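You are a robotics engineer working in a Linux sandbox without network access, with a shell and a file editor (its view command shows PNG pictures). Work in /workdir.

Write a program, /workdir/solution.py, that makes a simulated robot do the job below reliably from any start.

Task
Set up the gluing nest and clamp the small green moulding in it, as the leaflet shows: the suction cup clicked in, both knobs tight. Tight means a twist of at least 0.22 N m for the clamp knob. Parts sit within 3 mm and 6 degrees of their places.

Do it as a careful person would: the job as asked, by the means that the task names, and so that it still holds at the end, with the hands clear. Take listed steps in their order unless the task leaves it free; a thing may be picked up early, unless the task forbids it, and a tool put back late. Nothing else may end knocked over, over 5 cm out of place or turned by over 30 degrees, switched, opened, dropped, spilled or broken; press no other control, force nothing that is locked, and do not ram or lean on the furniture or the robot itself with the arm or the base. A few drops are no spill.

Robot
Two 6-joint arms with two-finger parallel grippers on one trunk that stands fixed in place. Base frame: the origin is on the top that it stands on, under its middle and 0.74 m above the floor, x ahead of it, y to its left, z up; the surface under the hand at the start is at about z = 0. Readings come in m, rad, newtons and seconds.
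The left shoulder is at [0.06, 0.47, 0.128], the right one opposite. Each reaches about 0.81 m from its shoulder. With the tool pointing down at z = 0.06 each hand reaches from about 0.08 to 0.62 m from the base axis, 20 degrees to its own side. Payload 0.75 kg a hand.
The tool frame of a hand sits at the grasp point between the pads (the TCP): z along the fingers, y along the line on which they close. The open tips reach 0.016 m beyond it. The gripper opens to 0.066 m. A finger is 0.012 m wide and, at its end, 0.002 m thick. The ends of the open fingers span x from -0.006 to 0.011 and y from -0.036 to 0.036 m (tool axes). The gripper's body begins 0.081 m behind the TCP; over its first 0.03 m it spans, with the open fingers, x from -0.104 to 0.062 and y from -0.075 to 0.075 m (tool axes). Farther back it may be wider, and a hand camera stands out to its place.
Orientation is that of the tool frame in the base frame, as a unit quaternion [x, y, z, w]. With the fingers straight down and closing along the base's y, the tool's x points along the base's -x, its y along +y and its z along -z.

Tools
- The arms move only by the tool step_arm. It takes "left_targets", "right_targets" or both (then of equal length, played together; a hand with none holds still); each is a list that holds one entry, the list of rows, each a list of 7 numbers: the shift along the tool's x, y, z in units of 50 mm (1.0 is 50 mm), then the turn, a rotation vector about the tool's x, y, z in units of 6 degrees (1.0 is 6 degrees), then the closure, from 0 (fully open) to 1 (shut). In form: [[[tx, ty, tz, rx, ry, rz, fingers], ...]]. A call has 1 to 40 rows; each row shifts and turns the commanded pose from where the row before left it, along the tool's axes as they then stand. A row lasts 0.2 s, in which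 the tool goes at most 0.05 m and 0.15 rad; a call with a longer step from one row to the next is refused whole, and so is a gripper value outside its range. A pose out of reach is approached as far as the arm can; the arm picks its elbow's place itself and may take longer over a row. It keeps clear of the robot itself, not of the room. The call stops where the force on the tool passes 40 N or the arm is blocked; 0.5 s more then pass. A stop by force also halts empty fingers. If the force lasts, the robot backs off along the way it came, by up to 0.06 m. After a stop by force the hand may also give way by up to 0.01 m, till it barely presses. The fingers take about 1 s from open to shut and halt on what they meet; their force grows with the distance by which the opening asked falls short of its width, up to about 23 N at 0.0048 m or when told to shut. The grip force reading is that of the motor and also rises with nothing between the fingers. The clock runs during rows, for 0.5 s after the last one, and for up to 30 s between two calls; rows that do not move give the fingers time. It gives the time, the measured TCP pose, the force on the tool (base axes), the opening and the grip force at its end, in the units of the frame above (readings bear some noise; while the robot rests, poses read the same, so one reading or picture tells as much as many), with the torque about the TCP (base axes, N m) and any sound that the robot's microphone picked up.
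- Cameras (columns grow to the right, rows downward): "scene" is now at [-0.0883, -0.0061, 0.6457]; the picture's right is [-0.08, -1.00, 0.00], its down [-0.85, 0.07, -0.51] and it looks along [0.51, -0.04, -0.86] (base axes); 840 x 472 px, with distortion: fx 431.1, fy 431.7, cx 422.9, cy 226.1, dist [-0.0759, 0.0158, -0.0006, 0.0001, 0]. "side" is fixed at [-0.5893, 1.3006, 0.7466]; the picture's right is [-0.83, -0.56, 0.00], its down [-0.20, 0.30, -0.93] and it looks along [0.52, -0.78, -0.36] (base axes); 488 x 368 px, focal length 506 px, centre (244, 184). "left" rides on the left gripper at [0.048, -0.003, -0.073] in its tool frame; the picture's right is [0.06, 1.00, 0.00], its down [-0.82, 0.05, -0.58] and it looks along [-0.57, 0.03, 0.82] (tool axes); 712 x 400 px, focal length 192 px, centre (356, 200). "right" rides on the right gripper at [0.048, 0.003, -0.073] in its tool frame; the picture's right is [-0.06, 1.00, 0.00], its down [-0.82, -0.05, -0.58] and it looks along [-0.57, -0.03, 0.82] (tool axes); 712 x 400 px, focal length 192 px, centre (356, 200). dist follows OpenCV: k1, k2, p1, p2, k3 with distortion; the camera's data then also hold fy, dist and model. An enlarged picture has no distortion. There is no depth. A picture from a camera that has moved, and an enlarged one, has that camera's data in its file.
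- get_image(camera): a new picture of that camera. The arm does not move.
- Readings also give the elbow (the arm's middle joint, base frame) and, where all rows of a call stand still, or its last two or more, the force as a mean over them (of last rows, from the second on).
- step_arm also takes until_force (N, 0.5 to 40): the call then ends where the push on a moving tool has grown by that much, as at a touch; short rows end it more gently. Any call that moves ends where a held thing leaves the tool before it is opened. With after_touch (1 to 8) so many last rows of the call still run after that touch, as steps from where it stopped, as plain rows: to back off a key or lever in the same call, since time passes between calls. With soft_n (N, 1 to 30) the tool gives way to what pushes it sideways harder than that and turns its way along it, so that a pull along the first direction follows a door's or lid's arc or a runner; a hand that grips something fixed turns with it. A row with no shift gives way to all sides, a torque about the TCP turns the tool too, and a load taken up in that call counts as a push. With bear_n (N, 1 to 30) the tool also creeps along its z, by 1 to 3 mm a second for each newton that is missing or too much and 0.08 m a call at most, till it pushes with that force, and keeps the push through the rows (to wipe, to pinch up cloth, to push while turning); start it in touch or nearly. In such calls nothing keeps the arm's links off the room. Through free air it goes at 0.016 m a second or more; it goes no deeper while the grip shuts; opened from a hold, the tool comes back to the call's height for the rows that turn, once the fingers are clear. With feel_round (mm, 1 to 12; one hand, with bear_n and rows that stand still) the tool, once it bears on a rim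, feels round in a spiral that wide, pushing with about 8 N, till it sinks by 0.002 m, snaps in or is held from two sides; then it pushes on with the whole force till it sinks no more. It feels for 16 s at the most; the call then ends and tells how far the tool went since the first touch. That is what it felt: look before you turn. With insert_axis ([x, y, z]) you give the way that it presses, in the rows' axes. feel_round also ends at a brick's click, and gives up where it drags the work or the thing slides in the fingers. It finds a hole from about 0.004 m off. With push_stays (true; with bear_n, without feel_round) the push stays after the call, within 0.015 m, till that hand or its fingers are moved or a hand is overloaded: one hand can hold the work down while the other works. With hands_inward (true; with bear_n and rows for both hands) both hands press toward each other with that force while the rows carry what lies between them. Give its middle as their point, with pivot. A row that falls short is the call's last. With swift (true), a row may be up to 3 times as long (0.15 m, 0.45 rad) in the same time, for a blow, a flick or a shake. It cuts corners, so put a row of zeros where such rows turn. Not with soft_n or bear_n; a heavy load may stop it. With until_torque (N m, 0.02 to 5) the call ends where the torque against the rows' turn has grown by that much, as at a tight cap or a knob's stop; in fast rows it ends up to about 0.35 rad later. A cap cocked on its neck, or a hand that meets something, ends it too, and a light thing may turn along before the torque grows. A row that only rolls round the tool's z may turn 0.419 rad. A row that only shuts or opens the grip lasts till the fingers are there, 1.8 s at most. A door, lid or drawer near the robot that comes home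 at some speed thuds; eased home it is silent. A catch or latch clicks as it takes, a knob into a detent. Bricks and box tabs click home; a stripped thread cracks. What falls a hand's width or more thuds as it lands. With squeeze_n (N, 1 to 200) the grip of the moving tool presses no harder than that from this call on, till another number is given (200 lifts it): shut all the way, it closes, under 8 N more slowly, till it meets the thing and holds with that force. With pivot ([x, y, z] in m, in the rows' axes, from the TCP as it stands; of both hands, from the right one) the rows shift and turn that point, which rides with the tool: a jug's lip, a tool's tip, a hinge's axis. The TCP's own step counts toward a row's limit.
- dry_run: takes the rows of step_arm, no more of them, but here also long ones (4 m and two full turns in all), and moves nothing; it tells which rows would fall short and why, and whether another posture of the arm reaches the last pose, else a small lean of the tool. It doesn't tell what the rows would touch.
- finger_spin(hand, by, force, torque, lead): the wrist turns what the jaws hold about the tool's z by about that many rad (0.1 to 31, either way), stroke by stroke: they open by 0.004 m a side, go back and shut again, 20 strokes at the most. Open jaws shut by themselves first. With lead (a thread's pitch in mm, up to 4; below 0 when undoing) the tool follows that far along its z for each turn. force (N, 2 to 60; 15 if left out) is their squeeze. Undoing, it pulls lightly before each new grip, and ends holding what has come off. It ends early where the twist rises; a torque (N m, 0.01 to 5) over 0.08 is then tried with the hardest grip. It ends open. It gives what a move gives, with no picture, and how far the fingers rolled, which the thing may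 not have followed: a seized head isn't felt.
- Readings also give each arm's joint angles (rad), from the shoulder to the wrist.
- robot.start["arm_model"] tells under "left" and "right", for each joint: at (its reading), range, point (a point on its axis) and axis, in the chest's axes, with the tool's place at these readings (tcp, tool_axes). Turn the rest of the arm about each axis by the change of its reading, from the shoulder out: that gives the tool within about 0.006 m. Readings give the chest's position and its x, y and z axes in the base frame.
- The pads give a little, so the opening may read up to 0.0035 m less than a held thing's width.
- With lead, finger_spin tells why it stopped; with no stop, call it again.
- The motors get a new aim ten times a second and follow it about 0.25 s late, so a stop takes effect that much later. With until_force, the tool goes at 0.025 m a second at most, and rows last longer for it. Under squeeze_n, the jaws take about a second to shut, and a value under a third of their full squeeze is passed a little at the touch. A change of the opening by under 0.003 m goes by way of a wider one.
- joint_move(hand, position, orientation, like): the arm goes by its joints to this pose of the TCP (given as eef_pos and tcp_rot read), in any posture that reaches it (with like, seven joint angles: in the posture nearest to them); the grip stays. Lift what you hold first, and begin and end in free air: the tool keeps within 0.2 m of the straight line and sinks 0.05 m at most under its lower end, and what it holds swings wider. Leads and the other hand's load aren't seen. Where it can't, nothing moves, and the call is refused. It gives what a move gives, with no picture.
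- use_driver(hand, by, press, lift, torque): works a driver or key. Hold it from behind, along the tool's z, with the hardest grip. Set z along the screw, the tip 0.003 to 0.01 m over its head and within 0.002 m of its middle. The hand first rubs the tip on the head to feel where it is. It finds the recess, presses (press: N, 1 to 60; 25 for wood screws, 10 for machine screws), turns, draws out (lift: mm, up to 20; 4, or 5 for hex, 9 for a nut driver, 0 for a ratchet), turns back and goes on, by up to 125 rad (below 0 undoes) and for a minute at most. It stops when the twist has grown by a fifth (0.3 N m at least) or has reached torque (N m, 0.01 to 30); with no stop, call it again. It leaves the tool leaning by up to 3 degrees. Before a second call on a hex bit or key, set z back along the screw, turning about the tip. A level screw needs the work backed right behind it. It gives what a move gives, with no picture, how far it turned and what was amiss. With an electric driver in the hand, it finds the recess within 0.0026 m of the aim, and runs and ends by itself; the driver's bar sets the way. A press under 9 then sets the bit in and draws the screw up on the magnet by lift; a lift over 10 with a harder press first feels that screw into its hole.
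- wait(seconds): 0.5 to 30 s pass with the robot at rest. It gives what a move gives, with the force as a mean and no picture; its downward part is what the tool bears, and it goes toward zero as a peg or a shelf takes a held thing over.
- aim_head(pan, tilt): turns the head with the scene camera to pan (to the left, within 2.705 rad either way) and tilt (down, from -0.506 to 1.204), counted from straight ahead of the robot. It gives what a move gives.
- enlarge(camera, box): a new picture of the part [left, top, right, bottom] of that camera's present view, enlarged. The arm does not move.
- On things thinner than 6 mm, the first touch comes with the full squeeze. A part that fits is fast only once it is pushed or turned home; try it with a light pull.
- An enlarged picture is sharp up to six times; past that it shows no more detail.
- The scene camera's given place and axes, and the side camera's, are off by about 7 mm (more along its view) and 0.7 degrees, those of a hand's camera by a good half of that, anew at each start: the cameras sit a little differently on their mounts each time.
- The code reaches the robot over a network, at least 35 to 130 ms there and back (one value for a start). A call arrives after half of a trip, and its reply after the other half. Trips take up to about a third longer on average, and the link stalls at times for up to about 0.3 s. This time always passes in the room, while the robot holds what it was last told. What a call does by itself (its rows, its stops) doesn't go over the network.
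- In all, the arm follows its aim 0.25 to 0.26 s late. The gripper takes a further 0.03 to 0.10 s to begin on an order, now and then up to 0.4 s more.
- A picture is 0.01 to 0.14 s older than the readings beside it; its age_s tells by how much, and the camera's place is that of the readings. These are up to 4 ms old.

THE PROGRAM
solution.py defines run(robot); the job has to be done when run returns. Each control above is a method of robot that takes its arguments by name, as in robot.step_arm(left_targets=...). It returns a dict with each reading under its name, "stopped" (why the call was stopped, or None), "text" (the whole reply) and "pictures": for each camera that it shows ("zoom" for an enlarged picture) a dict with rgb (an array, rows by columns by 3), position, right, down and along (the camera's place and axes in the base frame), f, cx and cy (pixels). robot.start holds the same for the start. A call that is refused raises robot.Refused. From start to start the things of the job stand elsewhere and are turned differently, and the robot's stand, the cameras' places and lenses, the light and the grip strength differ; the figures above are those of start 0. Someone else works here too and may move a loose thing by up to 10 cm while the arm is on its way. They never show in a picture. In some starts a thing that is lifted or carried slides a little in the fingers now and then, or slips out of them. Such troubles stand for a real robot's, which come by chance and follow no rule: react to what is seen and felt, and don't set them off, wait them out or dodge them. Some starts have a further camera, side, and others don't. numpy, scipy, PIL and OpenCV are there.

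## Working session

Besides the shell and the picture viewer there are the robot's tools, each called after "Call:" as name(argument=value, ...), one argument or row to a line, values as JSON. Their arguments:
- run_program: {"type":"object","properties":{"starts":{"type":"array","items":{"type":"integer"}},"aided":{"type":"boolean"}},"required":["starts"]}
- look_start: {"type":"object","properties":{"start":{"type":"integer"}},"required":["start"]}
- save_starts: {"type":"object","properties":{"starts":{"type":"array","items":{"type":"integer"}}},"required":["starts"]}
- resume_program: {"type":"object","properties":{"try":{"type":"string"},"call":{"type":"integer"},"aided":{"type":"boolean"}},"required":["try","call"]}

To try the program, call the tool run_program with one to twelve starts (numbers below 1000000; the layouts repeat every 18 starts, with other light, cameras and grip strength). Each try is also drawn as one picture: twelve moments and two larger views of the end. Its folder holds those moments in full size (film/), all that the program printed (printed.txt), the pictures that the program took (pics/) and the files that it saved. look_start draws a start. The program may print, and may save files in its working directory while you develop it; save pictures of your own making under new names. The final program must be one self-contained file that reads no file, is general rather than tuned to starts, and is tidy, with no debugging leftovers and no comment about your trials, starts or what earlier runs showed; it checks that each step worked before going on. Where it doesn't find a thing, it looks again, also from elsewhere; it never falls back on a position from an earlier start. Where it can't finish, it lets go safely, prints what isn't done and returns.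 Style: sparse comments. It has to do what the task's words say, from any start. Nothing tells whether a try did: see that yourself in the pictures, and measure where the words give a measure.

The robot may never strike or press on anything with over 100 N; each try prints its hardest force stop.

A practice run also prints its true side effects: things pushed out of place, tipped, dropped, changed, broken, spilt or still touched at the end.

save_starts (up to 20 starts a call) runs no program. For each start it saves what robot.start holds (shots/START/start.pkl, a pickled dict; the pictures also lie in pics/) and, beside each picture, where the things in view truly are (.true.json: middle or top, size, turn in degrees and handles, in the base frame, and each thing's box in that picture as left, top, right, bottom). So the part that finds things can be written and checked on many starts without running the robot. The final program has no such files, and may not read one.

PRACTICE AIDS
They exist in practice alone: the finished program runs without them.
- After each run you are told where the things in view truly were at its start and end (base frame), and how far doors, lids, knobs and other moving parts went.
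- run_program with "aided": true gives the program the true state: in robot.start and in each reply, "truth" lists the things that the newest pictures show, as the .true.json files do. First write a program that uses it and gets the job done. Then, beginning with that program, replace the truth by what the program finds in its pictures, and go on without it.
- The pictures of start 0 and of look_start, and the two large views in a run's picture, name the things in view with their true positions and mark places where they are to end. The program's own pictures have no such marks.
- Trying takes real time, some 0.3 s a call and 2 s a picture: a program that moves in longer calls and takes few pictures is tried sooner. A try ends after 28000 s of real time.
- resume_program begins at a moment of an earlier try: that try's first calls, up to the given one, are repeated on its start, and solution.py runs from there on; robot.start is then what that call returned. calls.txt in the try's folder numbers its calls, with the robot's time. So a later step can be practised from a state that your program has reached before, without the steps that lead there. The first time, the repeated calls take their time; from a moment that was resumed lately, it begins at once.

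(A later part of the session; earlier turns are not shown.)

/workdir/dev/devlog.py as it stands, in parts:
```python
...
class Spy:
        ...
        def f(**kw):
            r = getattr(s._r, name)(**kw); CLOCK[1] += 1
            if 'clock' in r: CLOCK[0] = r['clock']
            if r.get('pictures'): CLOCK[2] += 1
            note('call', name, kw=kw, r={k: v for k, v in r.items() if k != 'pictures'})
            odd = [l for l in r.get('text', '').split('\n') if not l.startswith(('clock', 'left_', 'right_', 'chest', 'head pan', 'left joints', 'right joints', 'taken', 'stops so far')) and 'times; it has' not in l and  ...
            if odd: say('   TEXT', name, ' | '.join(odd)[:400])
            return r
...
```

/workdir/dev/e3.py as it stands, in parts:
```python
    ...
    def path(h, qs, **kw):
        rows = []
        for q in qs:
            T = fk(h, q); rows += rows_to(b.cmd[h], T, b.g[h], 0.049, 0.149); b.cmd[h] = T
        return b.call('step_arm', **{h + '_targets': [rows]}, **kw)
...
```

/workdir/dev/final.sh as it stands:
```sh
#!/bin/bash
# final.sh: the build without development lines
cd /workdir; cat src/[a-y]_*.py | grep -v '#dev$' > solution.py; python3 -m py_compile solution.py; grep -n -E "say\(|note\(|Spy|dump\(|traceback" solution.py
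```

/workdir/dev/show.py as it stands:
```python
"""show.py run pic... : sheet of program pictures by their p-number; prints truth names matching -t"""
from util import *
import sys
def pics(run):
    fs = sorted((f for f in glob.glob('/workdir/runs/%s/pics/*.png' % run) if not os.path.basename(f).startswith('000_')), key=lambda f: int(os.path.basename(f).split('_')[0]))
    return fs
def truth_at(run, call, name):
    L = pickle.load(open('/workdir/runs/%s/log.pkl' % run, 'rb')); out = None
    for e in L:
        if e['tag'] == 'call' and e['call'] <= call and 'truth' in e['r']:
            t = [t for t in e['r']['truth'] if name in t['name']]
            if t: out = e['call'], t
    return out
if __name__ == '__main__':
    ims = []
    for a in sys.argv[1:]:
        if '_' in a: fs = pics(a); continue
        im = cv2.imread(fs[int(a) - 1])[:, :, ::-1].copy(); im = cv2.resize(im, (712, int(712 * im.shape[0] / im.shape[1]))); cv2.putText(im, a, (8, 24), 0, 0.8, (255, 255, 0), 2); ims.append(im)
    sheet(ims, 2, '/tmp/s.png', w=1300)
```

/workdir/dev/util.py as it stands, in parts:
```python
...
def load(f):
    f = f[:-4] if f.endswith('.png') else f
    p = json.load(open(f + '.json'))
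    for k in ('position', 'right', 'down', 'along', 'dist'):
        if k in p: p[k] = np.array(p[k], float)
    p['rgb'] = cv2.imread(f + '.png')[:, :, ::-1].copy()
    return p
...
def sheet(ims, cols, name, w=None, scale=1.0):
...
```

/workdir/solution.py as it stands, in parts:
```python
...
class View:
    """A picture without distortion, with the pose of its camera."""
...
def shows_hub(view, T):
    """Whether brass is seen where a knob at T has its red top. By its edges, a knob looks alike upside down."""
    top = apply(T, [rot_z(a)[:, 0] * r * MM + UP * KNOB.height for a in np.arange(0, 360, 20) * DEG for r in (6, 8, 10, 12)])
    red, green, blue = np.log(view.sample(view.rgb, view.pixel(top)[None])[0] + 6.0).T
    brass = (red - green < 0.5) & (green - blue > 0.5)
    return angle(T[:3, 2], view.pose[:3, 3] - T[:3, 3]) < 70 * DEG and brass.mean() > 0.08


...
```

```bash
cd /workdir; grep -E "PLAN|TROUBLE|sight|seed|HUNT|in hand|width|BLOCKED|NUDGE" runs/037_start81/say.txt | cut -c1-200
```

```text
 947.4 c6 p3 seed knob [ 400. -146.] 0.96 0.79 136 [1.   0.61]
 947.4 c7 p4 seed knob [216. -22.] 0.59 0.72 134 [-1.   24.75]
 987.5 c26 p14 PLAN knob right 0.03 from [ 388.9  -142.93   12.36] [140.  20.   0.] tilt 0.52 open 51.00
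 998.0 c28 p15   sight knob 0.76 125 [1.24 0.44] z 1.09 1.00
1005.7 c33 p15   width 34.00 of 35.00 miss [ 0.33 -1.98]
1008.9 c36 p16   in hand 0.77 116 [-0.36  0.12  1.1   0.14 -0.34  0.  ] w 34.00
1015.7 c38 p17   in hand 0.86 129 [-0.03  0.01  0.18 -0.25 -0.03 -0.  ] w 34.00
1025.3 c44 p17 PLAN knob left 0.03 from [140.    20.    11.75] direct tilt 0.00 open 51.00
1035.9 c47 p18   sight knob 0.84 138 [1.45 0.15] z 0.78 1.00
1043.8 c52 p18   width 35.20 of 35.00 miss [ 0.51 -0.64]
1047.0 c55 p19   in hand 0.86 128 [-0.18 -0.88  0.42 -0.15 -0.1  -0.  ] w 35.20
1050.7 c58 p21   in hand 0.85 126 [-0.26  0.22  0.83  0.03 -0.05 -0.  ] w 34.80
1055.8 c62 p22   in hand 0.85 126 [ 0.11 -0.03  0.06 -0.07 -0.16 -0.  ] w 34.80
1149.4 c107 p24   sight knob 0.85 139 [0.78 0.18] z 72.29 1.00
1149.4 c107 p24 PLAN knob right 4.19 from [223.11 -21.22  13.  ] [ 391.75 -380.     17.39] tilt 50.62 open 51.00
1180.5 c111 p25   sight knob 0.75 123 [1.21 0.56] z 24.21 -1.00
1188.5 c116 p25   width 34.00 of 35.00 miss [ 1.83 -0.52]
1192.2 c119 p26   in hand 0.65 99 [ 0.67 -0.41  4.28 -0.15  6.53  0.2 ] w 34.00
1198.5 c121 p27   in hand 0.71 108 [ 0.61  0.46 -1.32  0.06  0.29 -0.09] w 34.00
1207.8 c127 p27 PLAN knob right 1.18 from [ 380.   -380.     17.39] [ 375.92 -387.07    6.04] tilt 20.00 open 51.00
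1212.6 c129 p28   sight knob 0.80 134 [2.23 0.39] z 18.10 0.01
1220.2 c134 p28   width 34.00 of 35.00 miss [ 1.85 -1.19]
1223.5 c137 p29   in hand 0.80 114 [ 0.28  0.1   0.6  -0.02 -0.33 -0.07] w 34.00
1229.0 c139 p30   in hand 0.83 119 [ 0.03  0.04  0.03 -0.05  0.31 -0.15] w 34.00
1239.1 c146 p30 PLAN knob right 1.91 from [ 380.   -380.     14.49] direct tilt 44.00 open 51.00
1249.2 c149 p31   sight knob 0.80 130 [1.26 0.42] z 6.78 0.72
1255.8 c153 p31   width 34.00 of 35.00 miss [0.81 0.53]
1259.6 c156 p32   in hand 0.77 116 [-0.48  0.05 -0.23  0.36  0.48  0.  ] w 34.00
1262.4 c157 p32 TROUBLE _capped the right arm was stopped (stopped in row 10 (right hand): the held thing left the tool; the commanded pose is now the measured one)
1262.4 c157 p32 TROUBLE examine the knob is not in the hand
1262.4 c157 p32 HUNT ['knob'] [ 0.39 -0.14  0.03]
1268.5 c162 p34 seed knob [ 414. -222.] 0.52 0.75 82 [1.   0.76]
1268.5 c162 p34 PLAN knob right 0.03 from [ 396.85 -219.21   12.51] direct tilt 0.27 open 51.00
1273.2 c164 p35   sight knob 0.75 125 [1.33 0.27] z 0.97 1.00
1281.3 c169 p35   width 35.20 of 35.00 miss [ 0.25 -1.34]
1284.4 c172 p36   in hand 0.81 125 [-0.54  0.12  1.1  -0.1  -0.07 -0.  ] w 35.20
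1288.1 c175 p38   in hand 0.79 122 [ 0.18  0.08 -0.11 -0.09  0.35  0.  ] w 35.20
1294.7 c180 p39   in hand 0.81 125 [ 0.03 -0.   -0.03 -0.09  0.03  0.  ] w 35.20
1386.9 c223 p41   sight knob 0.76 126 [0.57 0.25] z 72.47 1.00
```

View /workdir/runs/037_start81/film.png

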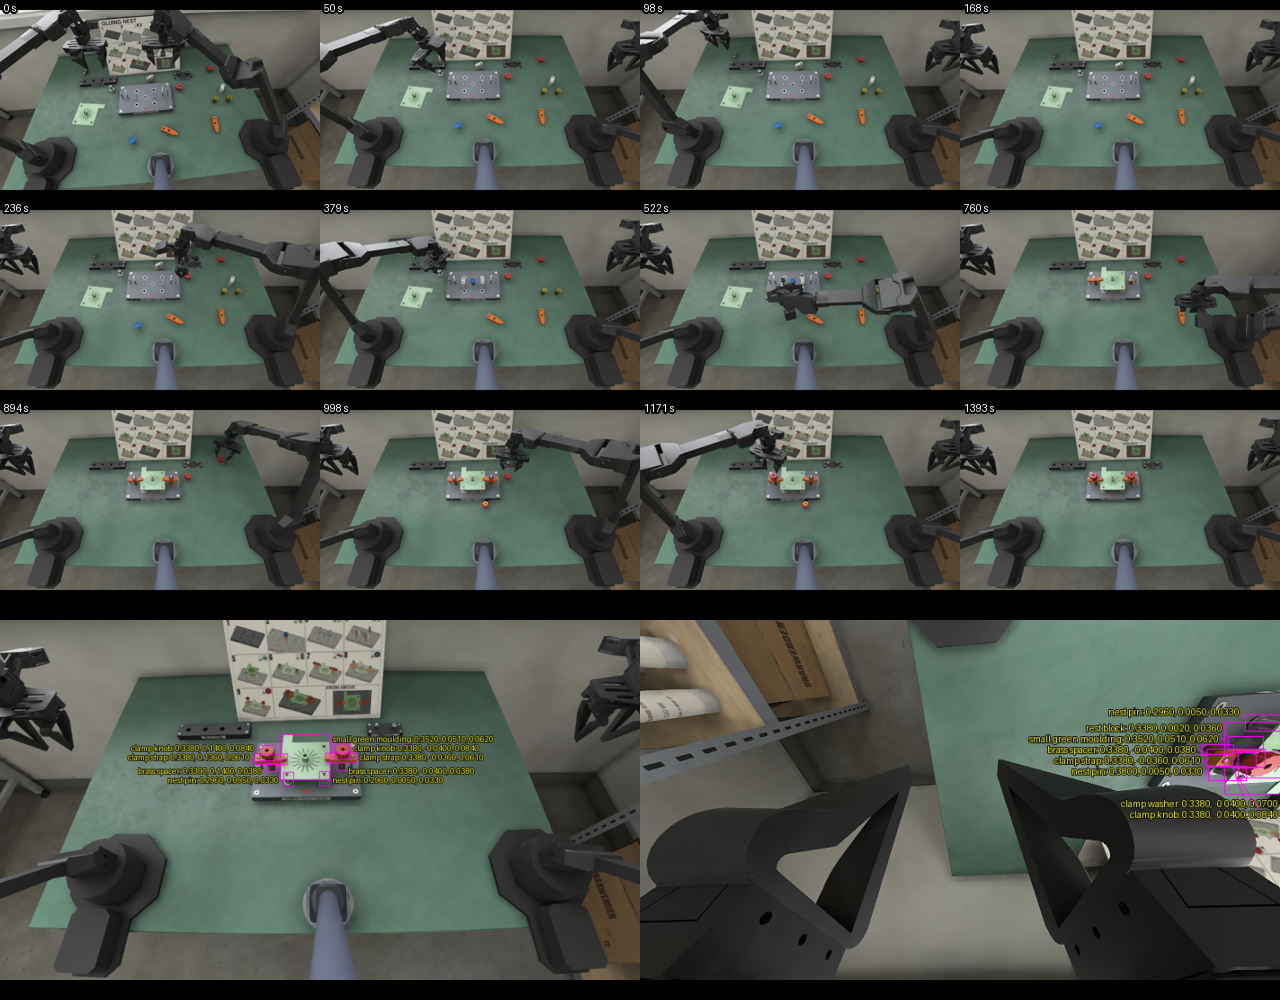

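```bash
cd /workdir/dev; cat > n6.py <<'EOF'
from n2 import *
n = bad = 0
for d in sorted(glob.glob('../runs/02[789]_start*')):
    run = os.path.basename(d); L = pickle.load(open(d + '/log.pkl', 'rb')); fs = pics(run)
    for e in L:
        if e['tag'] == 'fit' and e['a'][1] == 'knob' and e['fit'][2, 2] > 0.9:
            v = View(load(fs[e['pic'] - 1]), e['cam']); n += 1
            if shows_hub(v, e['fit']): bad += 1; print(run, e['pic'], e['a'])
print(n, 'upright fits,', bad, 'vetoed')
EOF
OMP_NUM_THREADS=1 timeout 200 python3 n6.py; cd ..; dev/final.sh; awk 'length > 130' solution.py | wc -l; grep -n -i -E "#dev|trial|start [0-9]|truth|open\(" solution.py; diff /tmp/solution_036.py solution.py; md5sum solution.py
```

```text
529 upright fits, 0 vetoed
0
1354a1355,1362
> def shows_hub(view, T):
>     """Whether brass is seen where a knob at T has its red top. By its edges, a knob looks alike upside down."""
>     top = apply(T, [rot_z(a)[:, 0] * r * MM + UP * KNOB.height for a in np.arange(0, 360, 20) * DEG for r in (6, 8, 10, 12)])
>     red, green, blue = np.log(view.sample(view.rgb, view.pixel(top)[None])[0] + 6.0).T
>     brass = (red - green < 0.5) & (green - blue > 0.5)
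>     return angle(T[:3, 2], view.pose[:3, 3] - T[:3, 3]) < 70 * DEG and brass.mean() > 0.08
> 
> 
1358c1366,1369
<     return locate(view, kind.shape, T, cov + kind.spin, blockers)
---
>     fit = locate(view, kind.shape, T, cov + kind.spin, blockers)
>     if kind is KNOB and shows_hub(view, fit.pose):
>         fit.share = 0.0
>     return fit
3f93726b29b0e0d6ce9b0f4fb3c0f40d  solution.py
```

```bash
cd /workdir; cp solution.py /tmp/solution_038.py; cp -r src /tmp/src_038
```

```text
(no output)
```

Call:
run_program(
  starts=[89,90,91,92,93,94,95,96,97,98,99,100],
)

```text
start 89: the program ran to its end; ended at 1121 s after 585 calls; force stops 0; side effects: none; picture: runs/038_start89/film.png
truly, at the start (base frame, m): nest pin middle [0.365, 0.182, 0.028], turned -87.0 degrees; nest pin middle [0.324, 0.15, 0.028], turned -2.0 degrees; nest pin middle [0.438, 0.005, 0.028], turned 80.0 degrees; small green moulding middle [0.288, 0.34, 0.011], turned 128.0 degrees; rest block middle [0.279, -0.487, 0.016], turned -179.0 degrees; brass spacer middle [0.357, -0.249, 0.018], turned -84.0 degrees; clamp strap middle [0.213, -0.453, 0.006], turned 16.0 degrees; clamp washer middle [0.478, -0.245, 0.027], turned -90.0 degrees; rest block middle [0.331, -0.406, 0.016], turned 1.0 degrees; brass spacer middle [0.303, -0.207, 0.018], turned 142.0 degrees; clamp strap middle [0.265, -0.334, 0.006], turned 121.0 degrees; clamp washer middle [0.478, -0.295, 0.027], turned -90.0 degrees; suction cup middle [0.46, -0.067, 0.022], turned 79.0 degrees; clamp knob middle [0.458, -0.444, 0.012], turned -137.0 degrees; clamp knob middle [0.595, -0.434, 0.012], turned -155.0 degrees; leaflet middle [0.617, -0.05, 0.133], turned -90.0 degrees
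truly, at the end (base frame, m): nest pin middle [0.296, -0.005, 0.033], turned -11.0 degrees; nest pin middle [0.296, -0.095, 0.033], turned 77.0 degrees; nest pin middle [0.38, -0.095, 0.033], turned 156.0 degrees; small green moulding middle [0.351, -0.049, 0.062], turned -90.0 degrees; rest block middle [0.338, -0.098, 0.036], turned -90.0 degrees; brass spacer middle [0.338, 0.04, 0.038], turned -70.0 degrees; clamp strap middle [0.339, -0.135, 0.061], turned -90.0 degrees; clamp washer middle [0.338, -0.14, 0.07], turned -166.0 degrees; rest block middle [0.338, -0.002, 0.036], turned 90.0 degrees; brass spacer middle [0.338, -0.14, 0.038], turned 126.0 degrees; clamp strap middle [0.338, 0.036, 0.061], turned 91.0 degrees; clamp washer middle [0.338, 0.04, 0.07], turned -165.0 degrees; suction cup middle [0.338, -0.05, 0.03], turned 94.0 degrees; clamp knob middle [0.338, -0.14, 0.084], turned 136.0 degrees; clamp knob middle [0.338, 0.04, 0.084], turned -73.0 degrees
All parts are fitted, the cup is clicked in, and the knobs took 0.38 and 0.40 N m.

start 90: the program ran to its end; ended at 1003 s after 539 calls; force stops 0; side effects: none; picture: runs/038_start90/film.png
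truly, at the start (base frame, m): nest pin middle [0.626, 0.258, 0.028], turned 131.0 degrees; nest pin middle [0.497, 0.311, 0.028], turned -48.0 degrees; nest pin middle [0.337, 0.169, 0.028], turned 140.0 degrees; small green moulding middle [0.302, 0.339, 0.011], turned -105.0 degrees; rest block middle [0.406, -0.097, 0.016], turned -31.0 degrees; brass spacer middle [0.096, -0.073, 0.018], turned 148.0 degrees; clamp strap middle [0.624, -0.392, 0.006], turned -112.0 degrees; clamp washer middle [0.428, -0.195, 0.027], turned -90.0 degrees; rest block middle [0.442, -0.444, 0.016], turned 127.0 degrees; brass spacer middle [0.195, -0.338, 0.018], turned 94.0 degrees; clamp strap middle [0.351, -0.239, 0.006], turned -57.0 degrees; clamp washer middle [0.428, -0.245, 0.027], turned -90.0 degrees; suction cup middle [0.217, 0.211, 0.022], turned -57.0 degrees; clamp knob middle [0.462, -0.312, 0.012], turned -94.0 degrees; clamp knob middle [0.294, -0.546, 0.012], turned -99.0 degrees; leaflet middle [0.573, 0.013, 0.133], turned -90.0 degrees
truly, at the end (base frame, m): nest pin middle [0.246, 0.045, 0.033], turned -123.0 degrees; nest pin middle [0.246, -0.045, 0.033], turned -78.0 degrees; nest pin middle [0.33, -0.044, 0.033], turned 110.0 degrees; small green moulding middle [0.302, 0.001, 0.062], turned -90.0 degrees; rest block middle [0.288, -0.048, 0.036], turned 90.0 degrees; brass spacer middle [0.288, 0.09, 0.038], turned 133.0 degrees; clamp strap middle [0.288, -0.085, 0.061], turned -90.0 degrees; clamp washer middle [0.288, -0.089, 0.07], turned 29.0 degrees; rest block middle [0.288, 0.048, 0.036], turned -90.0 degrees; brass spacer middle [0.288, -0.089, 0.038], turned 151.0 degrees; clamp strap middle [0.288, 0.085, 0.061], turned 90.0 degrees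; clamp washer middle [0.288, 0.091, 0.07], turned 14.0 degrees; suction cup middle [0.288, 0.0, 0.03], turned -103.0 degrees; clamp knob middle [0.288, -0.09, 0.084], turned -38.0 degrees; clamp knob middle [0.288, 0.09, 0.084], turned -69.0 degrees
All parts are fitted, the cup is clicked in, and the knobs took 0.42 and 0.47 N m.

start 91: the program ran to its end; ended at 905 s after 524 calls; force stops 0; side effects: none; picture: runs/038_start91/film.png
truly, at the start (base frame, m): nest pin middle [0.457, 0.008, 0.028], turned 105.0 degrees; nest pin middle [0.462, -0.047, 0.028], turned -167.0 degrees; nest pin middle [0.494, 0.062, 0.01], turned -88.0 degrees; small green moulding middle [0.168, 0.138, 0.011], turned 170.0 degrees; rest block middle [0.66, -0.345, 0.016], turned -4.0 degrees; brass spacer middle [0.457, -0.179, 0.018], turned -166.0 degrees; clamp strap middle [0.125, -0.212, 0.006], turned -142.0 degrees; clamp washer middle [0.478, -0.245, 0.027], turned -90.0 degrees; rest block middle [0.545, -0.447, 0.016], turned -127.0 degrees; brass spacer middle [0.3, -0.283, 0.018], turned 29.0 degrees; clamp strap middle [0.418, -0.438, 0.006], turned -135.0 degrees; clamp washer middle [0.478, -0.295, 0.027], turned -90.0 degrees; suction cup middle [0.55, 0.401, 0.022], turned -8.0 degrees; clamp knob middle [0.291, -0.498, 0.012], turned -128.0 degrees; clamp knob middle [0.464, -0.121, 0.012], turned 130.0 degrees; leaflet middle [0.626, -0.046, 0.133], turned -90.0 degrees
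truly, at the end (base frame, m): nest pin middle [0.296, -0.095, 0.033], turned 74.0 degrees; nest pin middle [0.38, -0.095, 0.033], turned 162.0 degrees; nest pin middle [0.296, -0.005, 0.033], turned -86.0 degrees; small green moulding middle [0.353, -0.05, 0.062], turned -90.0 degrees; rest block middle [0.338, -0.098, 0.036], turned -90.0 degrees; brass spacer middle [0.338, -0.14, 0.038], turned -92.0 degrees; clamp strap middle [0.338, -0.135, 0.061], turned -90.0 degrees; clamp washer middle [0.338, 0.04, 0.07], turned 15.0 degrees; rest block middle [0.338, -0.002, 0.036], turned -90.0 degrees; brass spacer middle [0.338, 0.04, 0.038], turned 74.0 degrees; clamp strap middle [0.338, 0.035, 0.061], turned 90.0 degrees; clamp washer middle [0.338, -0.14, 0.07], turned -15.0 degrees; suction cup middle [0.338, -0.05, 0.03], turned -54.0 degrees; clamp knob middle [0.338, 0.04, 0.084], turned -15.0 degrees; clamp knob middle [0.338, -0.14, 0.083], turned 164.0 degrees
All parts are fitted, the cup is clicked in, and the knobs took 0.42 and 0.46 N m.

start 92: the program ran to its end; ended at 923 s after 505 calls; force stops 0; side effects: none; picture: runs/038_start92/film.png
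truly, at the start (base frame, m): nest pin middle [0.267, 0.176, 0.028], turned 51.0 degrees; nest pin middle [0.485, 0.244, 0.028], turned 145.0 degrees; nest pin middle [0.088, 0.087, 0.028], turned 26.0 degrees; small green moulding middle [0.101, 0.288, 0.011], turned -97.0 degrees; rest block middle [0.039, -0.142, 0.016], turned -152.0 degrees; brass spacer middle [0.103, -0.24, 0.018], turned 106.0 degrees; clamp strap middle [0.33, 0.049, 0.006], turned 80.0 degrees; clamp washer middle [0.328, -0.195, 0.027], turned -90.0 degrees; rest block middle [0.212, -0.223, 0.016], turned -75.0 degrees; brass spacer middle [0.34, -0.339, 0.018], turned -53.0 degrees; clamp strap middle [0.024, -0.225, 0.006], turned -1.0 degrees; clamp washer middle [0.328, -0.245, 0.027], turned -90.0 degrees; suction cup middle [0.127, 0.146, 0.022], turned -108.0 degrees; clamp knob middle [0.236, -0.422, 0.012], turned -110.0 degrees; clamp knob middle [0.133, -0.301, 0.012], turned 76.0 degrees; leaflet middle [0.471, -0.026, 0.133], turned -88.0 degrees
truly, at the end (base frame, m): nest pin middle [0.146, -0.045, 0.033], turned 21.0 degrees; nest pin middle [0.146, 0.045, 0.033], turned -170.0 degrees; nest pin middle [0.23, -0.045, 0.033], turned 101.0 degrees; small green moulding middle [0.202, -0.001, 0.062], turned -90.0 degrees; rest block middle [0.188, -0.048, 0.036], turned -90.0 degrees; brass spacer middle [0.188, 0.09, 0.038], turned 75.0 degrees; clamp strap middle [0.188, 0.086, 0.061], turned 90.0 degrees; clamp washer middle [0.189, -0.09, 0.07], turned 30.0 degrees; rest block middle [0.188, 0.048, 0.036], turned -90.0 degrees; brass spacer middle [0.188, -0.089, 0.038], turned -86.0 degrees; clamp strap middle [0.188, -0.085, 0.061], turned -90.0 degrees;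 clamp washer middle [0.188, 0.09, 0.07], turned 15.0 degrees; suction cup middle [0.188, 0.0, 0.03], turned -49.0 degrees; clamp knob middle [0.188, -0.09, 0.084], turned -51.0 degrees; clamp knob middle [0.188, 0.09, 0.084], turned 3.0 degrees
All parts are fitted, the cup is clicked in, and the knobs took 0.40 and 0.41 N m.

start 93: the program ran to its end; ended at 890 s after 486 calls; force stops 0; side effects: none; picture: runs/038_start93/film.png
truly, at the start (base frame, m): nest pin middle [0.366, -0.105, 0.028], turned -39.0 degrees; nest pin middle [0.374, 0.012, 0.028], turned -136.0 degrees; nest pin middle [0.282, 0.131, 0.01], turned -96.0 degrees; small green moulding middle [0.137, 0.227, 0.011], turned 158.0 degrees; rest block middle [0.112, -0.323, 0.016], turned -144.0 degrees; brass spacer middle [0.562, -0.308, 0.018], turned 53.0 degrees; clamp strap middle [0.256, -0.488, 0.006], turned -124.0 degrees; clamp washer middle [0.378, -0.245, 0.027], turned -90.0 degrees; rest block middle [0.223, -0.267, 0.016], turned -144.0 degrees; brass spacer middle [0.061, -0.312, 0.018], turned 88.0 degrees; clamp strap middle [0.439, -0.406, 0.006], turned 166.0 degrees; clamp washer middle [0.378, -0.295, 0.027], turned -90.0 degrees; suction cup middle [0.219, 0.102, 0.01], turned -12.0 degrees; clamp knob middle [0.202, -0.344, 0.012], turned -98.0 degrees; clamp knob middle [0.373, -0.18, 0.012], turned -179.0 degrees; leaflet middle [0.525, -0.05, 0.133], turned -88.0 degrees
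truly, at the end (base frame, m): nest pin middle [0.28, -0.095, 0.033], turned 6.0 degrees; nest pin middle [0.196, -0.095, 0.033], turned -165.0 degrees; nest pin middle [0.196, -0.005, 0.033], turned 79.0 degrees; small green moulding middle [0.252, -0.049, 0.062], turned -90.0 degrees; rest block middle [0.238, -0.098, 0.036], turned -90.0 degrees; brass spacer middle [0.239, -0.14, 0.038], turned 83.0 degrees; clamp strap middle [0.239, -0.135, 0.061], turned -90.0 degrees; rest block middle [0.238, -0.002, 0.036], turned -90.0 degrees; brass spacer middle [0.238, 0.04, 0.038], turned -92.0 degrees; clamp strap middle [0.238, 0.035, 0.061], turned 90.0 degrees; clamp washer middle [0.238, -0.14, 0.07], turned 15.0 degrees; suction cup middle [0.238, -0.05, 0.03], turned 4.0 degrees; clamp knob middle [0.238, -0.14, 0.084], turned 167.0 degrees; clamp knob middle [0.238, 0.04, 0.084], turned 167.0 degrees
All parts are fitted, the cup is clicked in, and the knobs took 0.39 and 0.42 N m.

start 94: the program ran to its end; ended at 892 s after 497 calls; force stops 0; side effects: none; picture: runs/038_start94/film.png
truly, at the start (base frame, m): nest pin middle [0.534, 0.319, 0.028], turned -113.0 degrees; nest pin middle [0.422, 0.408, 0.028], turned -38.0 degrees; nest pin middle [0.336, 0.205, 0.028], turned 58.0 degrees; small green moulding middle [0.1, 0.199, 0.011], turned 104.0 degrees; rest block middle [0.526, -0.258, 0.016], turned -120.0 degrees; brass spacer middle [0.238, -0.172, 0.018], turned -150.0 degrees; clamp strap middle [0.306, -0.242, 0.006], turned 109.0 degrees; clamp washer middle [0.428, -0.195, 0.027], turned -90.0 degrees; rest block middle [0.589, -0.363, 0.016], turned -54.0 degrees; brass spacer middle [0.126, -0.352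, 0.018], turned -158.0 degrees; clamp strap middle [0.339, -0.446, 0.006], turned 12.0 degrees; clamp washer middle [0.428, -0.245, 0.027], turned -87.0 degrees; suction cup middle [0.425, 0.055, 0.022], turned 69.0 degrees; clamp knob middle [0.421, -0.329, 0.012], turned 97.0 degrees; clamp knob middle [0.314, -0.343, 0.012], turned 15.0 degrees; leaflet middle [0.573, 0.003, 0.133], turned -92.0 degrees
truly, at the end (base frame, m): nest pin middle [0.246, 0.045, 0.033], turned 173.0 degrees; nest pin middle [0.33, -0.045, 0.033], turned -97.0 degrees; nest pin middle [0.246, -0.045, 0.033], turned 29.0 degrees; small green moulding middle [0.302, 0.0, 0.062], turned -90.0 degrees; rest block middle [0.288, -0.048, 0.036], turned 90.0 degrees; brass spacer middle [0.288, 0.091, 0.038], turned -179.0 degrees; clamp strap middle [0.288, 0.086, 0.061], turned 90.0 degrees; clamp washer middle [0.288, 0.09, 0.07], turned 14.0 degrees; rest block middle [0.288, 0.048, 0.036], turned 90.0 degrees; brass spacer middle [0.288, -0.09, 0.038], turned -128.0 degrees; clamp strap middle [0.288, -0.085, 0.061], turned -90.0 degrees; clamp washer middle [0.288, -0.09, 0.07], turned 16.0 degrees; suction cup middle [0.288, 0.0, 0.03], turned 39.0 degrees; clamp knob middle [0.288, 0.09, 0.084], turned -164.0 degrees; clamp knob middle [0.288, -0.09, 0.084], turned 76.0 degrees
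All parts are fitted, the cup is clicked in, and the knobs took 0.39 and 0.38 N m.

start 95: the program ran to its end; ended at 866 s after 501 calls; force stops 0; side effects: none; picture: runs/038_start95/film.png
truly, at the start (base frame, m): nest pin middle [0.506, 0.381, 0.028], turned 98.0 degrees; nest pin middle [0.42, 0.018, 0.028], turned -159.0 degrees; nest pin middle [0.511, 0.318, 0.028], turned 67.0 degrees; small green moulding middle [0.272, 0.239, 0.011], turned 74.0 degrees; rest block middle [0.223, -0.337, 0.016], turned 12.0 degrees; brass spacer middle [0.203, -0.439, 0.018], turned 111.0 degrees; clamp strap middle [0.327, -0.169, 0.006], turned -1.0 degrees; clamp washer middle [0.428, -0.195, 0.027], turned -90.0 degrees; rest block middle [0.101, -0.274, 0.016], turned -118.0 degrees; brass spacer middle [0.456, -0.325, 0.018], turned -151.0 degrees; clamp strap middle [0.37, -0.337, 0.006], turned -50.0 degrees; clamp washer middle [0.428, -0.245, 0.027], turned -90.0 degrees; suction cup middle [0.411, 0.082, 0.022], turned -38.0 degrees; clamp knob middle [0.274, -0.237, 0.012], turned 1.0 degrees; clamp knob middle [0.208, -0.182, 0.012], turned -77.0 degrees; leaflet middle [0.564, 0.044, 0.133], turned -90.0 degrees
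truly, at the end (base frame, m): nest pin middle [0.246, -0.045, 0.033], turned 52.0 degrees; nest pin middle [0.33, -0.045, 0.033], turned -160.0 degrees; nest pin middle [0.246, 0.045, 0.033], turned -25.0 degrees; small green moulding middle [0.302, 0.001, 0.062], turned -90.0 degrees; rest block middle [0.288, 0.048, 0.036], turned 90.0 degrees; brass spacer middle [0.288, -0.09, 0.038], turned 171.0 degrees; clamp strap middle [0.288, -0.086, 0.061], turned -90.0 degrees; clamp washer middle [0.288, -0.09, 0.07], turned 15.0 degrees; rest block middle [0.288, -0.048, 0.036], turned -91.0 degrees; brass spacer middle [0.288, 0.09, 0.038], turned -122.0 degrees; clamp strap middle [0.288, 0.086, 0.061], turned 89.0 degrees; clamp washer middle [0.288, 0.09, 0.07], turned 15.0 degrees; suction cup middle [0.288, 0.0, 0.03], turned -69.0 degrees; clamp knob middle [0.288, 0.09, 0.084], turned 105.0 degrees; clamp knob middle [0.288, -0.09, 0.083], turned 179.0 degrees
All parts are fitted, the cup is clicked in, and the knobs took 0.40 and 0.49 N m.

start 96: the program ran to its end; ended at 934 s after 499 calls; force stops 0; side effects: none; picture: runs/038_start96/film.png
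truly, at the start (base frame, m): nest pin middle [0.246, 0.414, 0.028], turned -116.0 degrees; nest pin middle [0.409, 0.336, 0.028], turned -3.0 degrees; nest pin middle [0.38, 0.056, 0.028], turned -122.0 degrees; small green moulding middle [0.159, 0.248, 0.011], turned 13.0 degrees; rest block middle [0.199, -0.547, 0.016], turned 114.0 degrees; brass spacer middle [0.422, -0.417, 0.018], turned -155.0 degrees; clamp strap middle [0.18, -0.229, 0.006], turned -175.0 degrees; clamp washer middle [0.386, -0.227, 0.015], turned -97.0 degrees; rest block middle [0.315, -0.267, 0.016], turned 17.0 degrees; brass spacer middle [0.386, -0.467, 0.018], turned -165.0 degrees; clamp strap middle [0.179, -0.308, 0.006], turned -16.0 degrees; clamp washer middle [0.37, -0.271, 0.015], turned -87.0 degrees; suction cup middle [0.433, 0.206, 0.01], turned -113.0 degrees; clamp knob middle [0.263, -0.348, 0.012], turned 124.0 degrees; clamp knob middle [0.341, -0.4, 0.012], turned 130.0 degrees; leaflet middle [0.527, -0.042, 0.133], turned -91.0 degrees
truly, at the end (base frame, m): nest pin middle [0.196, -0.005, 0.033], turned -171.0 degrees; nest pin middle [0.196, -0.095, 0.033], turned 102.0 degrees; nest pin middle [0.28, -0.095, 0.033], turned -17.0 degrees; small green moulding middle [0.251, -0.05, 0.062], turned -90.0 degrees; rest block middle [0.238, -0.098, 0.036], turned -90.0 degrees; brass spacer middle [0.238, -0.14, 0.038], turned -35.0 degrees; clamp strap middle [0.238, 0.036, 0.061], turned 90.0 degrees; clamp washer middle [0.238, 0.04, 0.07], turned -97.0 degrees; rest block middle [0.238, -0.002, 0.036], turned 90.0 degrees; brass spacer middle [0.238, 0.04, 0.038], turned -15.0 degrees; clamp strap middle [0.238, -0.135, 0.061], turned -90.0 degrees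; clamp washer middle [0.238, -0.14, 0.07], turned -117.0 degrees; suction cup middle [0.238, -0.05, 0.03], turned -175.0 degrees; clamp knob middle [0.238, -0.14, 0.084], turned 46.0 degrees; clamp knob middle [0.238, 0.04, 0.084], turned -162.0 degrees
All parts are fitted, the cup is clicked in, and the knobs took 0.39 and 0.44 N m.

start 97: the program ran to its end; ended at 1346 s after 696 calls; force stops 0; side effects: none; picture: runs/038_start97/film.png
truly, at the start (base frame, m): nest pin middle [0.392, 0.406, 0.028], turned 83.0 degrees; nest pin middle [0.478, 0.012, 0.028], turned 27.0 degrees; nest pin middle [0.4, 0.481, 0.01], turned -142.0 degrees; small green moulding middle [0.249, 0.305, 0.011], turned -45.0 degrees; rest block middle [0.182, -0.016, 0.016], turned -66.0 degrees; brass spacer middle [0.177, -0.214, 0.018], turned 81.0 degrees; clamp strap middle [0.677, -0.167, 0.006], turned -156.0 degrees; clamp washer middle [0.478, -0.145, 0.027], turned -90.0 degrees; rest block middle [0.487, -0.286, 0.016], turned -149.0 degrees; brass spacer middle [0.307, -0.166, 0.018], turned -16.0 degrees; clamp strap middle [0.393, -0.282, 0.006], turned 76.0 degrees; clamp washer middle [0.478, -0.195, 0.027], turned -90.0 degrees; suction cup middle [0.387, 0.471, 0.022], turned 49.0 degrees; clamp knob middle [0.155, -0.344, 0.012], turned -43.0 degrees; clamp knob middle [0.248, -0.349, 0.012], turned 100.0 degrees; leaflet middle [0.619, 0.162, 0.133], turned -91.0 degrees
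truly, at the end (base frame, m): nest pin middle [0.38, 0.005, 0.033], turned 83.0 degrees; nest pin middle [0.296, 0.005, 0.033], turned 42.0 degrees; nest pin middle [0.296, 0.095, 0.033], turned 152.0 degrees; small green moulding middle [0.352, 0.05, 0.062], turned -90.0 degrees; rest block middle [0.338, 0.098, 0.036], turned -90.0 degrees; brass spacer middle [0.338, 0.14, 0.038], turned 66.0 degrees; clamp strap middle [0.338, -0.035, 0.061], turned -90.0 degrees; clamp washer middle [0.338, 0.139, 0.07], turned 15.0 degrees; rest block middle [0.338, 0.002, 0.036], turned -90.0 degrees; brass spacer middle [0.338, -0.04, 0.038], turned -61.0 degrees; clamp strap middle [0.338, 0.136, 0.061], turned 90.0 degrees; clamp washer middle [0.338, -0.04, 0.07], turned 15.0 degrees; suction cup middle [0.338, 0.05, 0.03], turned 19.0 degrees; clamp knob middle [0.338, -0.04, 0.083], turned -61.0 degrees; clamp knob middle [0.338, 0.14, 0.084], turned -138.0 degrees
All parts are fitted, the cup is clicked in, and the knobs took 0.43 and 0.47 N m.

start 98: the program ran to its end; ended at 1087 s after 593 calls; force stops 0; side effects: none; picture: runs/038_start98/film.png
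truly, at the start (base frame, m): nest pin middle [0.372, 0.402, 0.01], turned 178.0 degrees; nest pin middle [0.375, 0.075, 0.028], turned -82.0 degrees; nest pin middle [0.441, 0.208, 0.028], turned -37.0 degrees; small green moulding middle [0.193, 0.215, 0.011], turned 129.0 degrees; rest block middle [0.351, -0.352, 0.016], turned 94.0 degrees; brass spacer middle [0.381, -0.056, 0.018], turned -114.0 degrees; clamp strap middle [0.213, -0.526, 0.006], turned 9.0 degrees; clamp washer middle [0.378, -0.245, 0.027], turned -90.0 degrees; rest block middle [0.45, -0.281, 0.016], turned 93.0 degrees; brass spacer middle [0.384, -0.428, 0.018], turned 49.0 degrees; clamp strap middle [0.368, -0.169, 0.006], turned 148.0 degrees; clamp washer middle [0.378, -0.295, 0.027], turned -90.0 degrees; suction cup middle [0.38, 0.0, 0.022], turned -128.0 degrees; clamp knob middle [0.526, -0.378, 0.012], turned -105.0 degrees; clamp knob middle [0.33, -0.443, 0.012], turned -10.0 degrees; leaflet middle [0.523, -0.04, 0.133], turned -90.0 degrees
truly, at the end (base frame, m): nest pin middle [0.196, -0.005, 0.033], turned 55.0 degrees; nest pin middle [0.28, -0.095, 0.033], turned 7.0 degrees; nest pin middle [0.196, -0.095, 0.033], turned 7.0 degrees; small green moulding middle [0.251, -0.05, 0.062], turned -90.0 degrees; rest block middle [0.238, -0.002, 0.036], turned 90.0 degrees; brass spacer middle [0.239, -0.14, 0.038], turned -145.0 degrees; clamp strap middle [0.239, -0.135, 0.061], turned -90.0 degrees; clamp washer middle [0.238, -0.141, 0.07], turned 30.0 degrees; rest block middle [0.238, -0.098, 0.036], turned -90.0 degrees; brass spacer middle [0.238, 0.04, 0.038], turned 152.0 degrees; clamp strap middle [0.238, 0.036, 0.061], turned 90.0 degrees; clamp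 washer middle [0.238, 0.04, 0.07], turned 14.0 degrees; suction cup middle [0.238, -0.05, 0.03], turned -144.0 degrees; clamp knob middle [0.238, -0.14, 0.084], turned 152.0 degrees; clamp knob middle [0.238, 0.04, 0.084], turned -13.0 degrees
All parts are fitted, the cup is clicked in, and the knobs took 0.42 and 0.38 N m.

start 99: the program ran to its end; ended at 1323 s after 667 calls; force stops 0; side effects: none; picture: runs/038_start99/film.png
truly, at the start (base frame, m): nest pin middle [0.615, 0.306, 0.028], turned -50.0 degrees; nest pin middle [0.407, 0.231, 0.028], turned 152.0 degrees; nest pin middle [0.571, 0.415, 0.01], turned 94.0 degrees; small green moulding middle [0.274, 0.341, 0.011], turned 172.0 degrees; rest block middle [0.464, 0.021, 0.016], turned 32.0 degrees; brass spacer middle [0.284, -0.377, 0.018], turned 132.0 degrees; clamp strap middle [0.148, -0.053, 0.006], turned 60.0 degrees; clamp washer middle [0.478, -0.145, 0.027], turned -90.0 degrees; rest block middle [0.355, -0.364, 0.016], turned -118.0 degrees; brass spacer middle [0.286, -0.306, 0.018], turned -1.0 degrees; clamp strap middle [0.159, -0.272, 0.006], turned -5.0 degrees; clamp washer middle [0.478, -0.195, 0.027], turned -90.0 degrees; suction cup middle [0.112, 0.111, 0.022], turned -117.0 degrees; clamp knob middle [0.388, -0.134, 0.012], turned 94.0 degrees; clamp knob middle [0.509, -0.341, 0.012], turned -21.0 degrees; leaflet middle [0.618, 0.049, 0.133], turned -89.0 degrees
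truly, at the end (base frame, m): nest pin middle [0.296, 0.005, 0.033], turned 55.0 degrees; nest pin middle [0.38, 0.005, 0.033], turned 92.0 degrees; nest pin middle [0.296, 0.095, 0.033], turned 70.0 degrees; small green moulding middle [0.352, 0.051, 0.062], turned -90.0 degrees; rest block middle [0.338, 0.002, 0.036], turned 90.0 degrees; brass spacer middle [0.338, -0.04, 0.038], turned 133.0 degrees; clamp strap middle [0.337, 0.136, 0.061], turned 90.0 degrees; clamp washer middle [0.338, 0.14, 0.07], turned 0.0 degrees; rest block middle [0.338, 0.098, 0.036], turned 90.0 degrees; brass spacer middle [0.339, 0.14, 0.038], turned 43.0 degrees; clamp strap middle [0.338, -0.035, 0.061], turned -90.0 degrees; clamp washer middle [0.338, -0.04, 0.07], turned 15.0 degrees; suction cup middle [0.338, 0.05, 0.03], turned -42.0 degrees; clamp knob middle [0.338, -0.04, 0.083], turned 145.0 degrees; clamp knob middle [0.338, 0.14, 0.084], turned 78.0 degrees
All parts are fitted, the cup is clicked in, and the knobs took 0.40 and 0.44 N m.

start 100: the program ran to its end; ended at 887 s after 512 calls; force stops 0; side effects: none; picture: runs/038_start100/film.png
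truly, at the start (base frame, m): nest pin middle [0.355, 0.058, 0.028], turned -108.0 degrees; nest pin middle [0.45, 0.22, 0.028], turned -174.0 degrees; nest pin middle [0.464, 0.366, 0.028], turned -58.0 degrees; small green moulding middle [0.208, 0.285, 0.011], turned 119.0 degrees; rest block middle [0.354, -0.38, 0.016], turned -134.0 degrees; brass spacer middle [0.223, -0.212, 0.018], turned -110.0 degrees; clamp strap middle [0.305, -0.286, 0.006], turned 179.0 degrees; clamp washer middle [0.384, -0.179, 0.02], turned -95.0 degrees; rest block middle [0.204, -0.35, 0.016], turned 83.0 degrees; brass spacer middle [0.385, -0.471, 0.018], turned -179.0 degrees; clamp strap middle [0.36, -0.03, 0.006], turned -86.0 degrees; clamp washer middle [0.378, -0.245, 0.027], turned -90.0 degrees; suction cup middle [0.335, -0.102, 0.022], turned -134.0 degrees; clamp knob middle [0.103, -0.224, 0.012], turned 27.0 degrees; clamp knob middle [0.101, -0.321, 0.012], turned 45.0 degrees; leaflet middle [0.525, -0.041, 0.133], turned -92.0 degrees
truly, at the end (base frame, m): nest pin middle [0.28, -0.045, 0.033], turned -108.0 degrees; nest pin middle [0.196, 0.045, 0.033], turned 10.0 degrees; nest pin middle [0.196, -0.045, 0.033], turned -118.0 degrees; small green moulding middle [0.252, 0.001, 0.062], turned -90.0 degrees; rest block middle [0.238, 0.048, 0.036], turned -90.0 degrees; brass spacer middle [0.238, -0.09, 0.038], turned -35.0 degrees; clamp strap middle [0.238, -0.086, 0.061], turned -90.0 degrees; clamp washer middle [0.238, -0.09, 0.07], turned -76.0 degrees; rest block middle [0.238, -0.048, 0.036], turned 90.0 degrees; brass spacer middle [0.238, 0.09, 0.038], turned -61.0 degrees; clamp strap middle [0.238, 0.086, 0.061], turned 90.0 degrees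; clamp washer middle [0.238, 0.09, 0.07], turned 15.0 degrees; suction cup middle [0.238, 0.0, 0.03], turned -105.0 degrees; clamp knob middle [0.238, 0.09, 0.084], turned -176.0 degrees; clamp knob middle [0.238, -0.09, 0.084], turned 1.0 degrees
All parts are fitted, the cup is clicked in, and the knobs took 0.39 and 0.41 N m.
```

```bash
cd /workdir; md5sum solution.py; ls runs/038_start97 | head; head -3 runs/038_start97/calls.txt; for s in 89 90 91 92 93 94 95 96 97 98 99 100; do echo -n "$s: "; awk 'NF>4' runs/038_start$s/calls.txt | wc -l; done; cat dev/n1.py
```

```text
3f93726b29b0e0d6ce9b0f4fb3c0f40d  solution.py
calls.txt
film
film.png
pics
printed.txt
solution.py
1 1.7 s joint_move
2 3.0 s joint_move
3 4.2 s aim_head
89: 0
90: 0
91: 0
92: 0
93: 0
94: 0
95: 0
96: 0
97: 0
98: 0
99: 0
100: 0
"""n1.py run t0 t1 [stride]: sheet of the pictures of a run without log, by robot time"""
from show import *
run, t0, t1 = sys.argv[1], float(sys.argv[2]), float(sys.argv[3]); stride = int(sys.argv[4]) if len(sys.argv) > 4 else 1
calls = [l.split() for l in open('../runs/%s/calls.txt' % run)]
shots = [(int(c[0]), float(c[1])) for c in calls if c[3] in ('enlarge', 'get_image')]
ims = []
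for (k, t), f in [x for x in zip(shots, pics(run)) if t0 <= x[0][1] <= t1][::stride]:
    im = cv2.resize(cv2.imread(f)[:, :, ::-1], (400, 225)); cv2.putText(im, 'c%d %.0fs' % (k, t), (6, 22), 0, 0.7, (255, 255, 0), 2); ims.append(im)
print(len(ims)); sheet(ims[:30], 5, '/tmp/s.png', w=1600)
```

View /workdir/runs/038_start93/film.png

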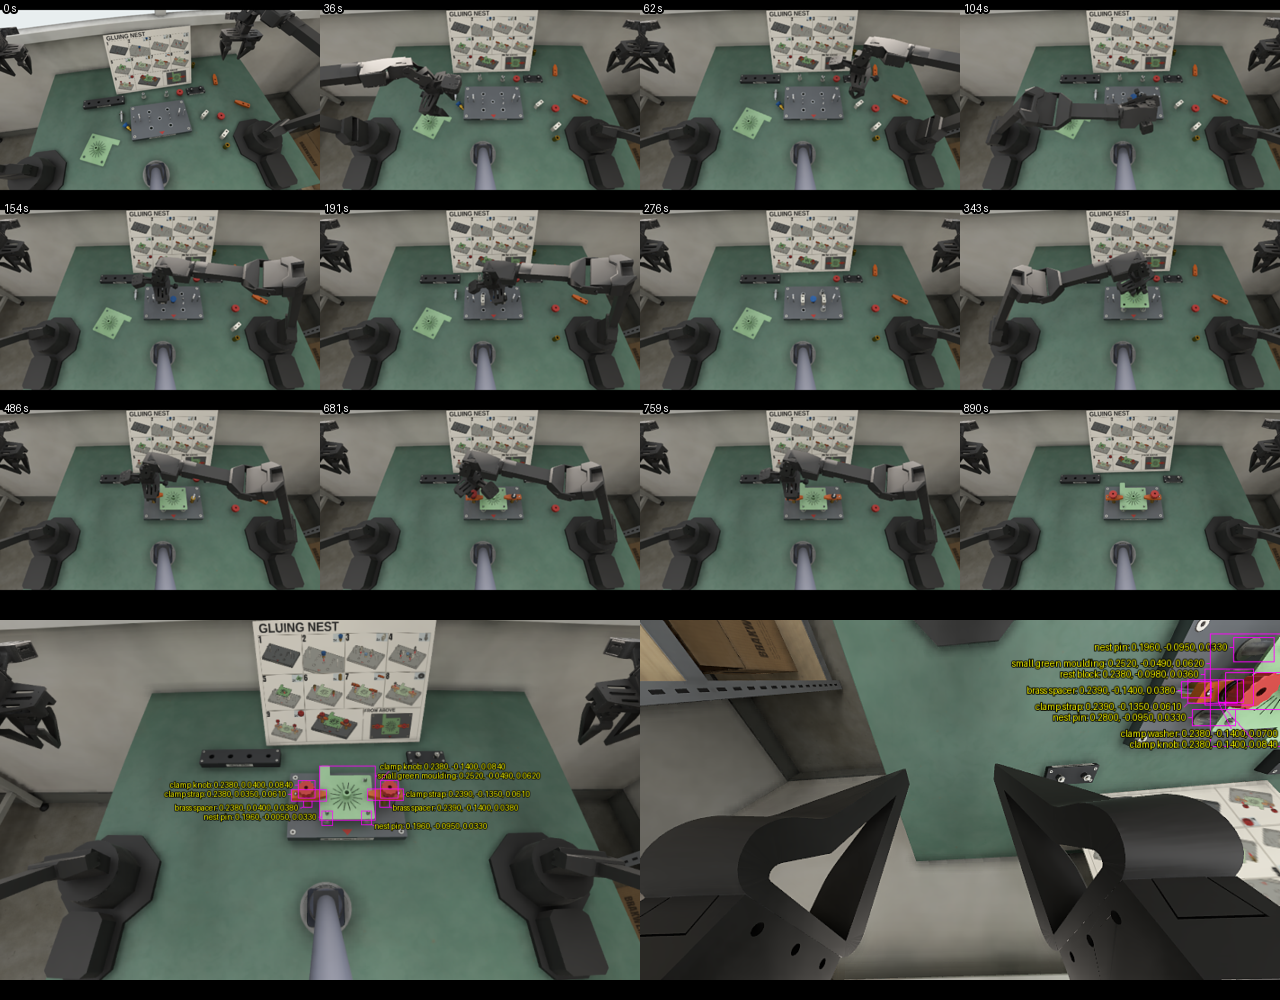

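```bash
cd /workdir/dev; cat > n7.py <<'EOF'
from show import *
for s in range(89, 101):
    run = '038_start%d' % s
    calls = [l.split() for l in open('../runs/%s/calls.txt' % run)]
    shots = [(int(c[0]), float(c[1])) for c in calls if c[3] in ('enlarge', 'get_image')]
    out = []; P = [json.load(open(f[:-4] + '.json')) for f in pics(run)]
    hand = [p['f'] for p in P if p['position'][2] < 0.55]; head = [p['f'] for p in P if p['position'][2] >= 0.55]
    for (k, t), p in zip(shots, P):
        ishead = p['position'][2] >= 0.55
        if t > 60 and ishead: 
            if not out or out[-1][0] != 'H' or t - float(out[-1][1:]) > 30: out.append('H%.0f' % t)
        elif t > 60 and p['f'] < min(hand) * 1.02: out.append('w%.0f' % t)
    print(s, len(P), '%.0f' % min(hand), ' '.join(out))
EOF
python3 n7.py
```

```text
89 185 192 w61 w71 w77 w82 w88 w101 w133 w162 w183 w203 w228 w246 w271 w308 w344 w383 w427 w462 w493 w501 w501 w507 w540 w586 w628 w669 w713 w769 w856 H860 w882 w1009
90 140 192 w69 w78 w86 w93 w104 w124 w172 w210 w251 w289 w339 w371 w376 w376 w385 w411 w453 w476 H494 w499 w542 w587 w631 w696 w774 w897
91 138 192 w65 w77 w84 w89 w92 w102 w123 w166 w204 w237 w267 w342 w370 w376 w376 w385 w415 w451 w489 w526 w570 w609 w683 w804
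92 131 192 w64 w71 w74 w103 w146 w181 w220 w253 w304 w332 w338 w338 w344 w378 w417 w462 w507 w552 w599 w671 w788 w800 w821
93 123 192 w62 w67 w71 w99 w152 w188 w223 w255 w304 w337 w343 w344 w348 w387 w435 w481 w517 w570 w620 w656 w784
94 126 192 w66 w71 w94 w145 w187 w228 w261 w297 w326 w334 w334 w340 w373 w415 w451 w490 w530 w584 w672 w796
95 130 192 w64 w67 w71 w95 w136 w168 w205 w239 w276 w304 w312 w312 w317 w348 w385 w424 w460 w501 w522 w566 w638 w762
96 126 192 w63 w67 w72 w147 w198 w243 w280 w329 w377 w407 w413 w414 w421 w462 w506 w546 w583 w623 w661 w699 w825
97 227 192 w70 w79 w84 w89 w98 w127 w157 w178 w206 w232 w243 w264 w288 w309 w335 w376 w414 w455 w495 w534 w575 w605 w610 w611 w617 w645 w691 w733 w778 w801 w826 w853 w876 H901 w908 w950 w977 w1027 w1115 w1235
98 188 192 w63 w67 w73 w80 w87 w96 w101 w111 w118 w140 w151 w156 w178 w193 w217 w239 w262 w302 w347 w391 w422 w462 w510 w542 w549 w549 w556 w588 w626 w662 w705 w751 w798 w832 w979
99 210 192 w64 w76 w85 w90 w94 w103 w109 w135 w162 w173 w197 w222 w234 w254 w277 w301 w344 w390 w429 w469 w522 w616 w659 w666 w666 w672 w693 H716 w761 w803 w852 w898 w942 w997 w1076 w1217
100 126 192 w68 w74 w80 w84 w105 w147 w180 w217 w251 w292 w322 w330 w330 w339 w371 w407 w452 w491 w534 w578 w650 w778
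```

```bash
cd /workdir/dev; cat > n8.py <<'EOF'
from show import *
ims = []
for s, t0, t1 in ((89, 790, 895), (90, 462, 510), (97, 845, 920), (99, 678, 765)):
    run = '038_start%d' % s
    calls = [l.split() for l in open('../runs/%s/calls.txt' % run)]
    shots = [(int(c[0]), float(c[1])) for c in calls if c[3] in ('enlarge', 'get_image')]
    sel = [x for x in zip(shots, pics(run)) if t0 <= x[0][1] <= t1]
    print(s, len(sel))
    if len(sel) > 12: sel = [sel[i] for i in np.linspace(0, len(sel) - 1, 12).round().astype(int)]
    row = []
    for (k, t), f in sel:
        im = cv2.resize(cv2.imread(f)[:, :, ::-1], (320, 180)); cv2.putText(im, '%d c%d %.0fs' % (s, k, t), (6, 20), 0, 0.6, (255, 255, 0), 2); row.append(im)
    ims += row + [np.zeros_like(row[0])] * (12 - len(row))
sheet(ims, 6, '/tmp/s.png', w=1700)
EOF
python3 n8.py
```

```text
89 13
90 7
97 10
99 11
```

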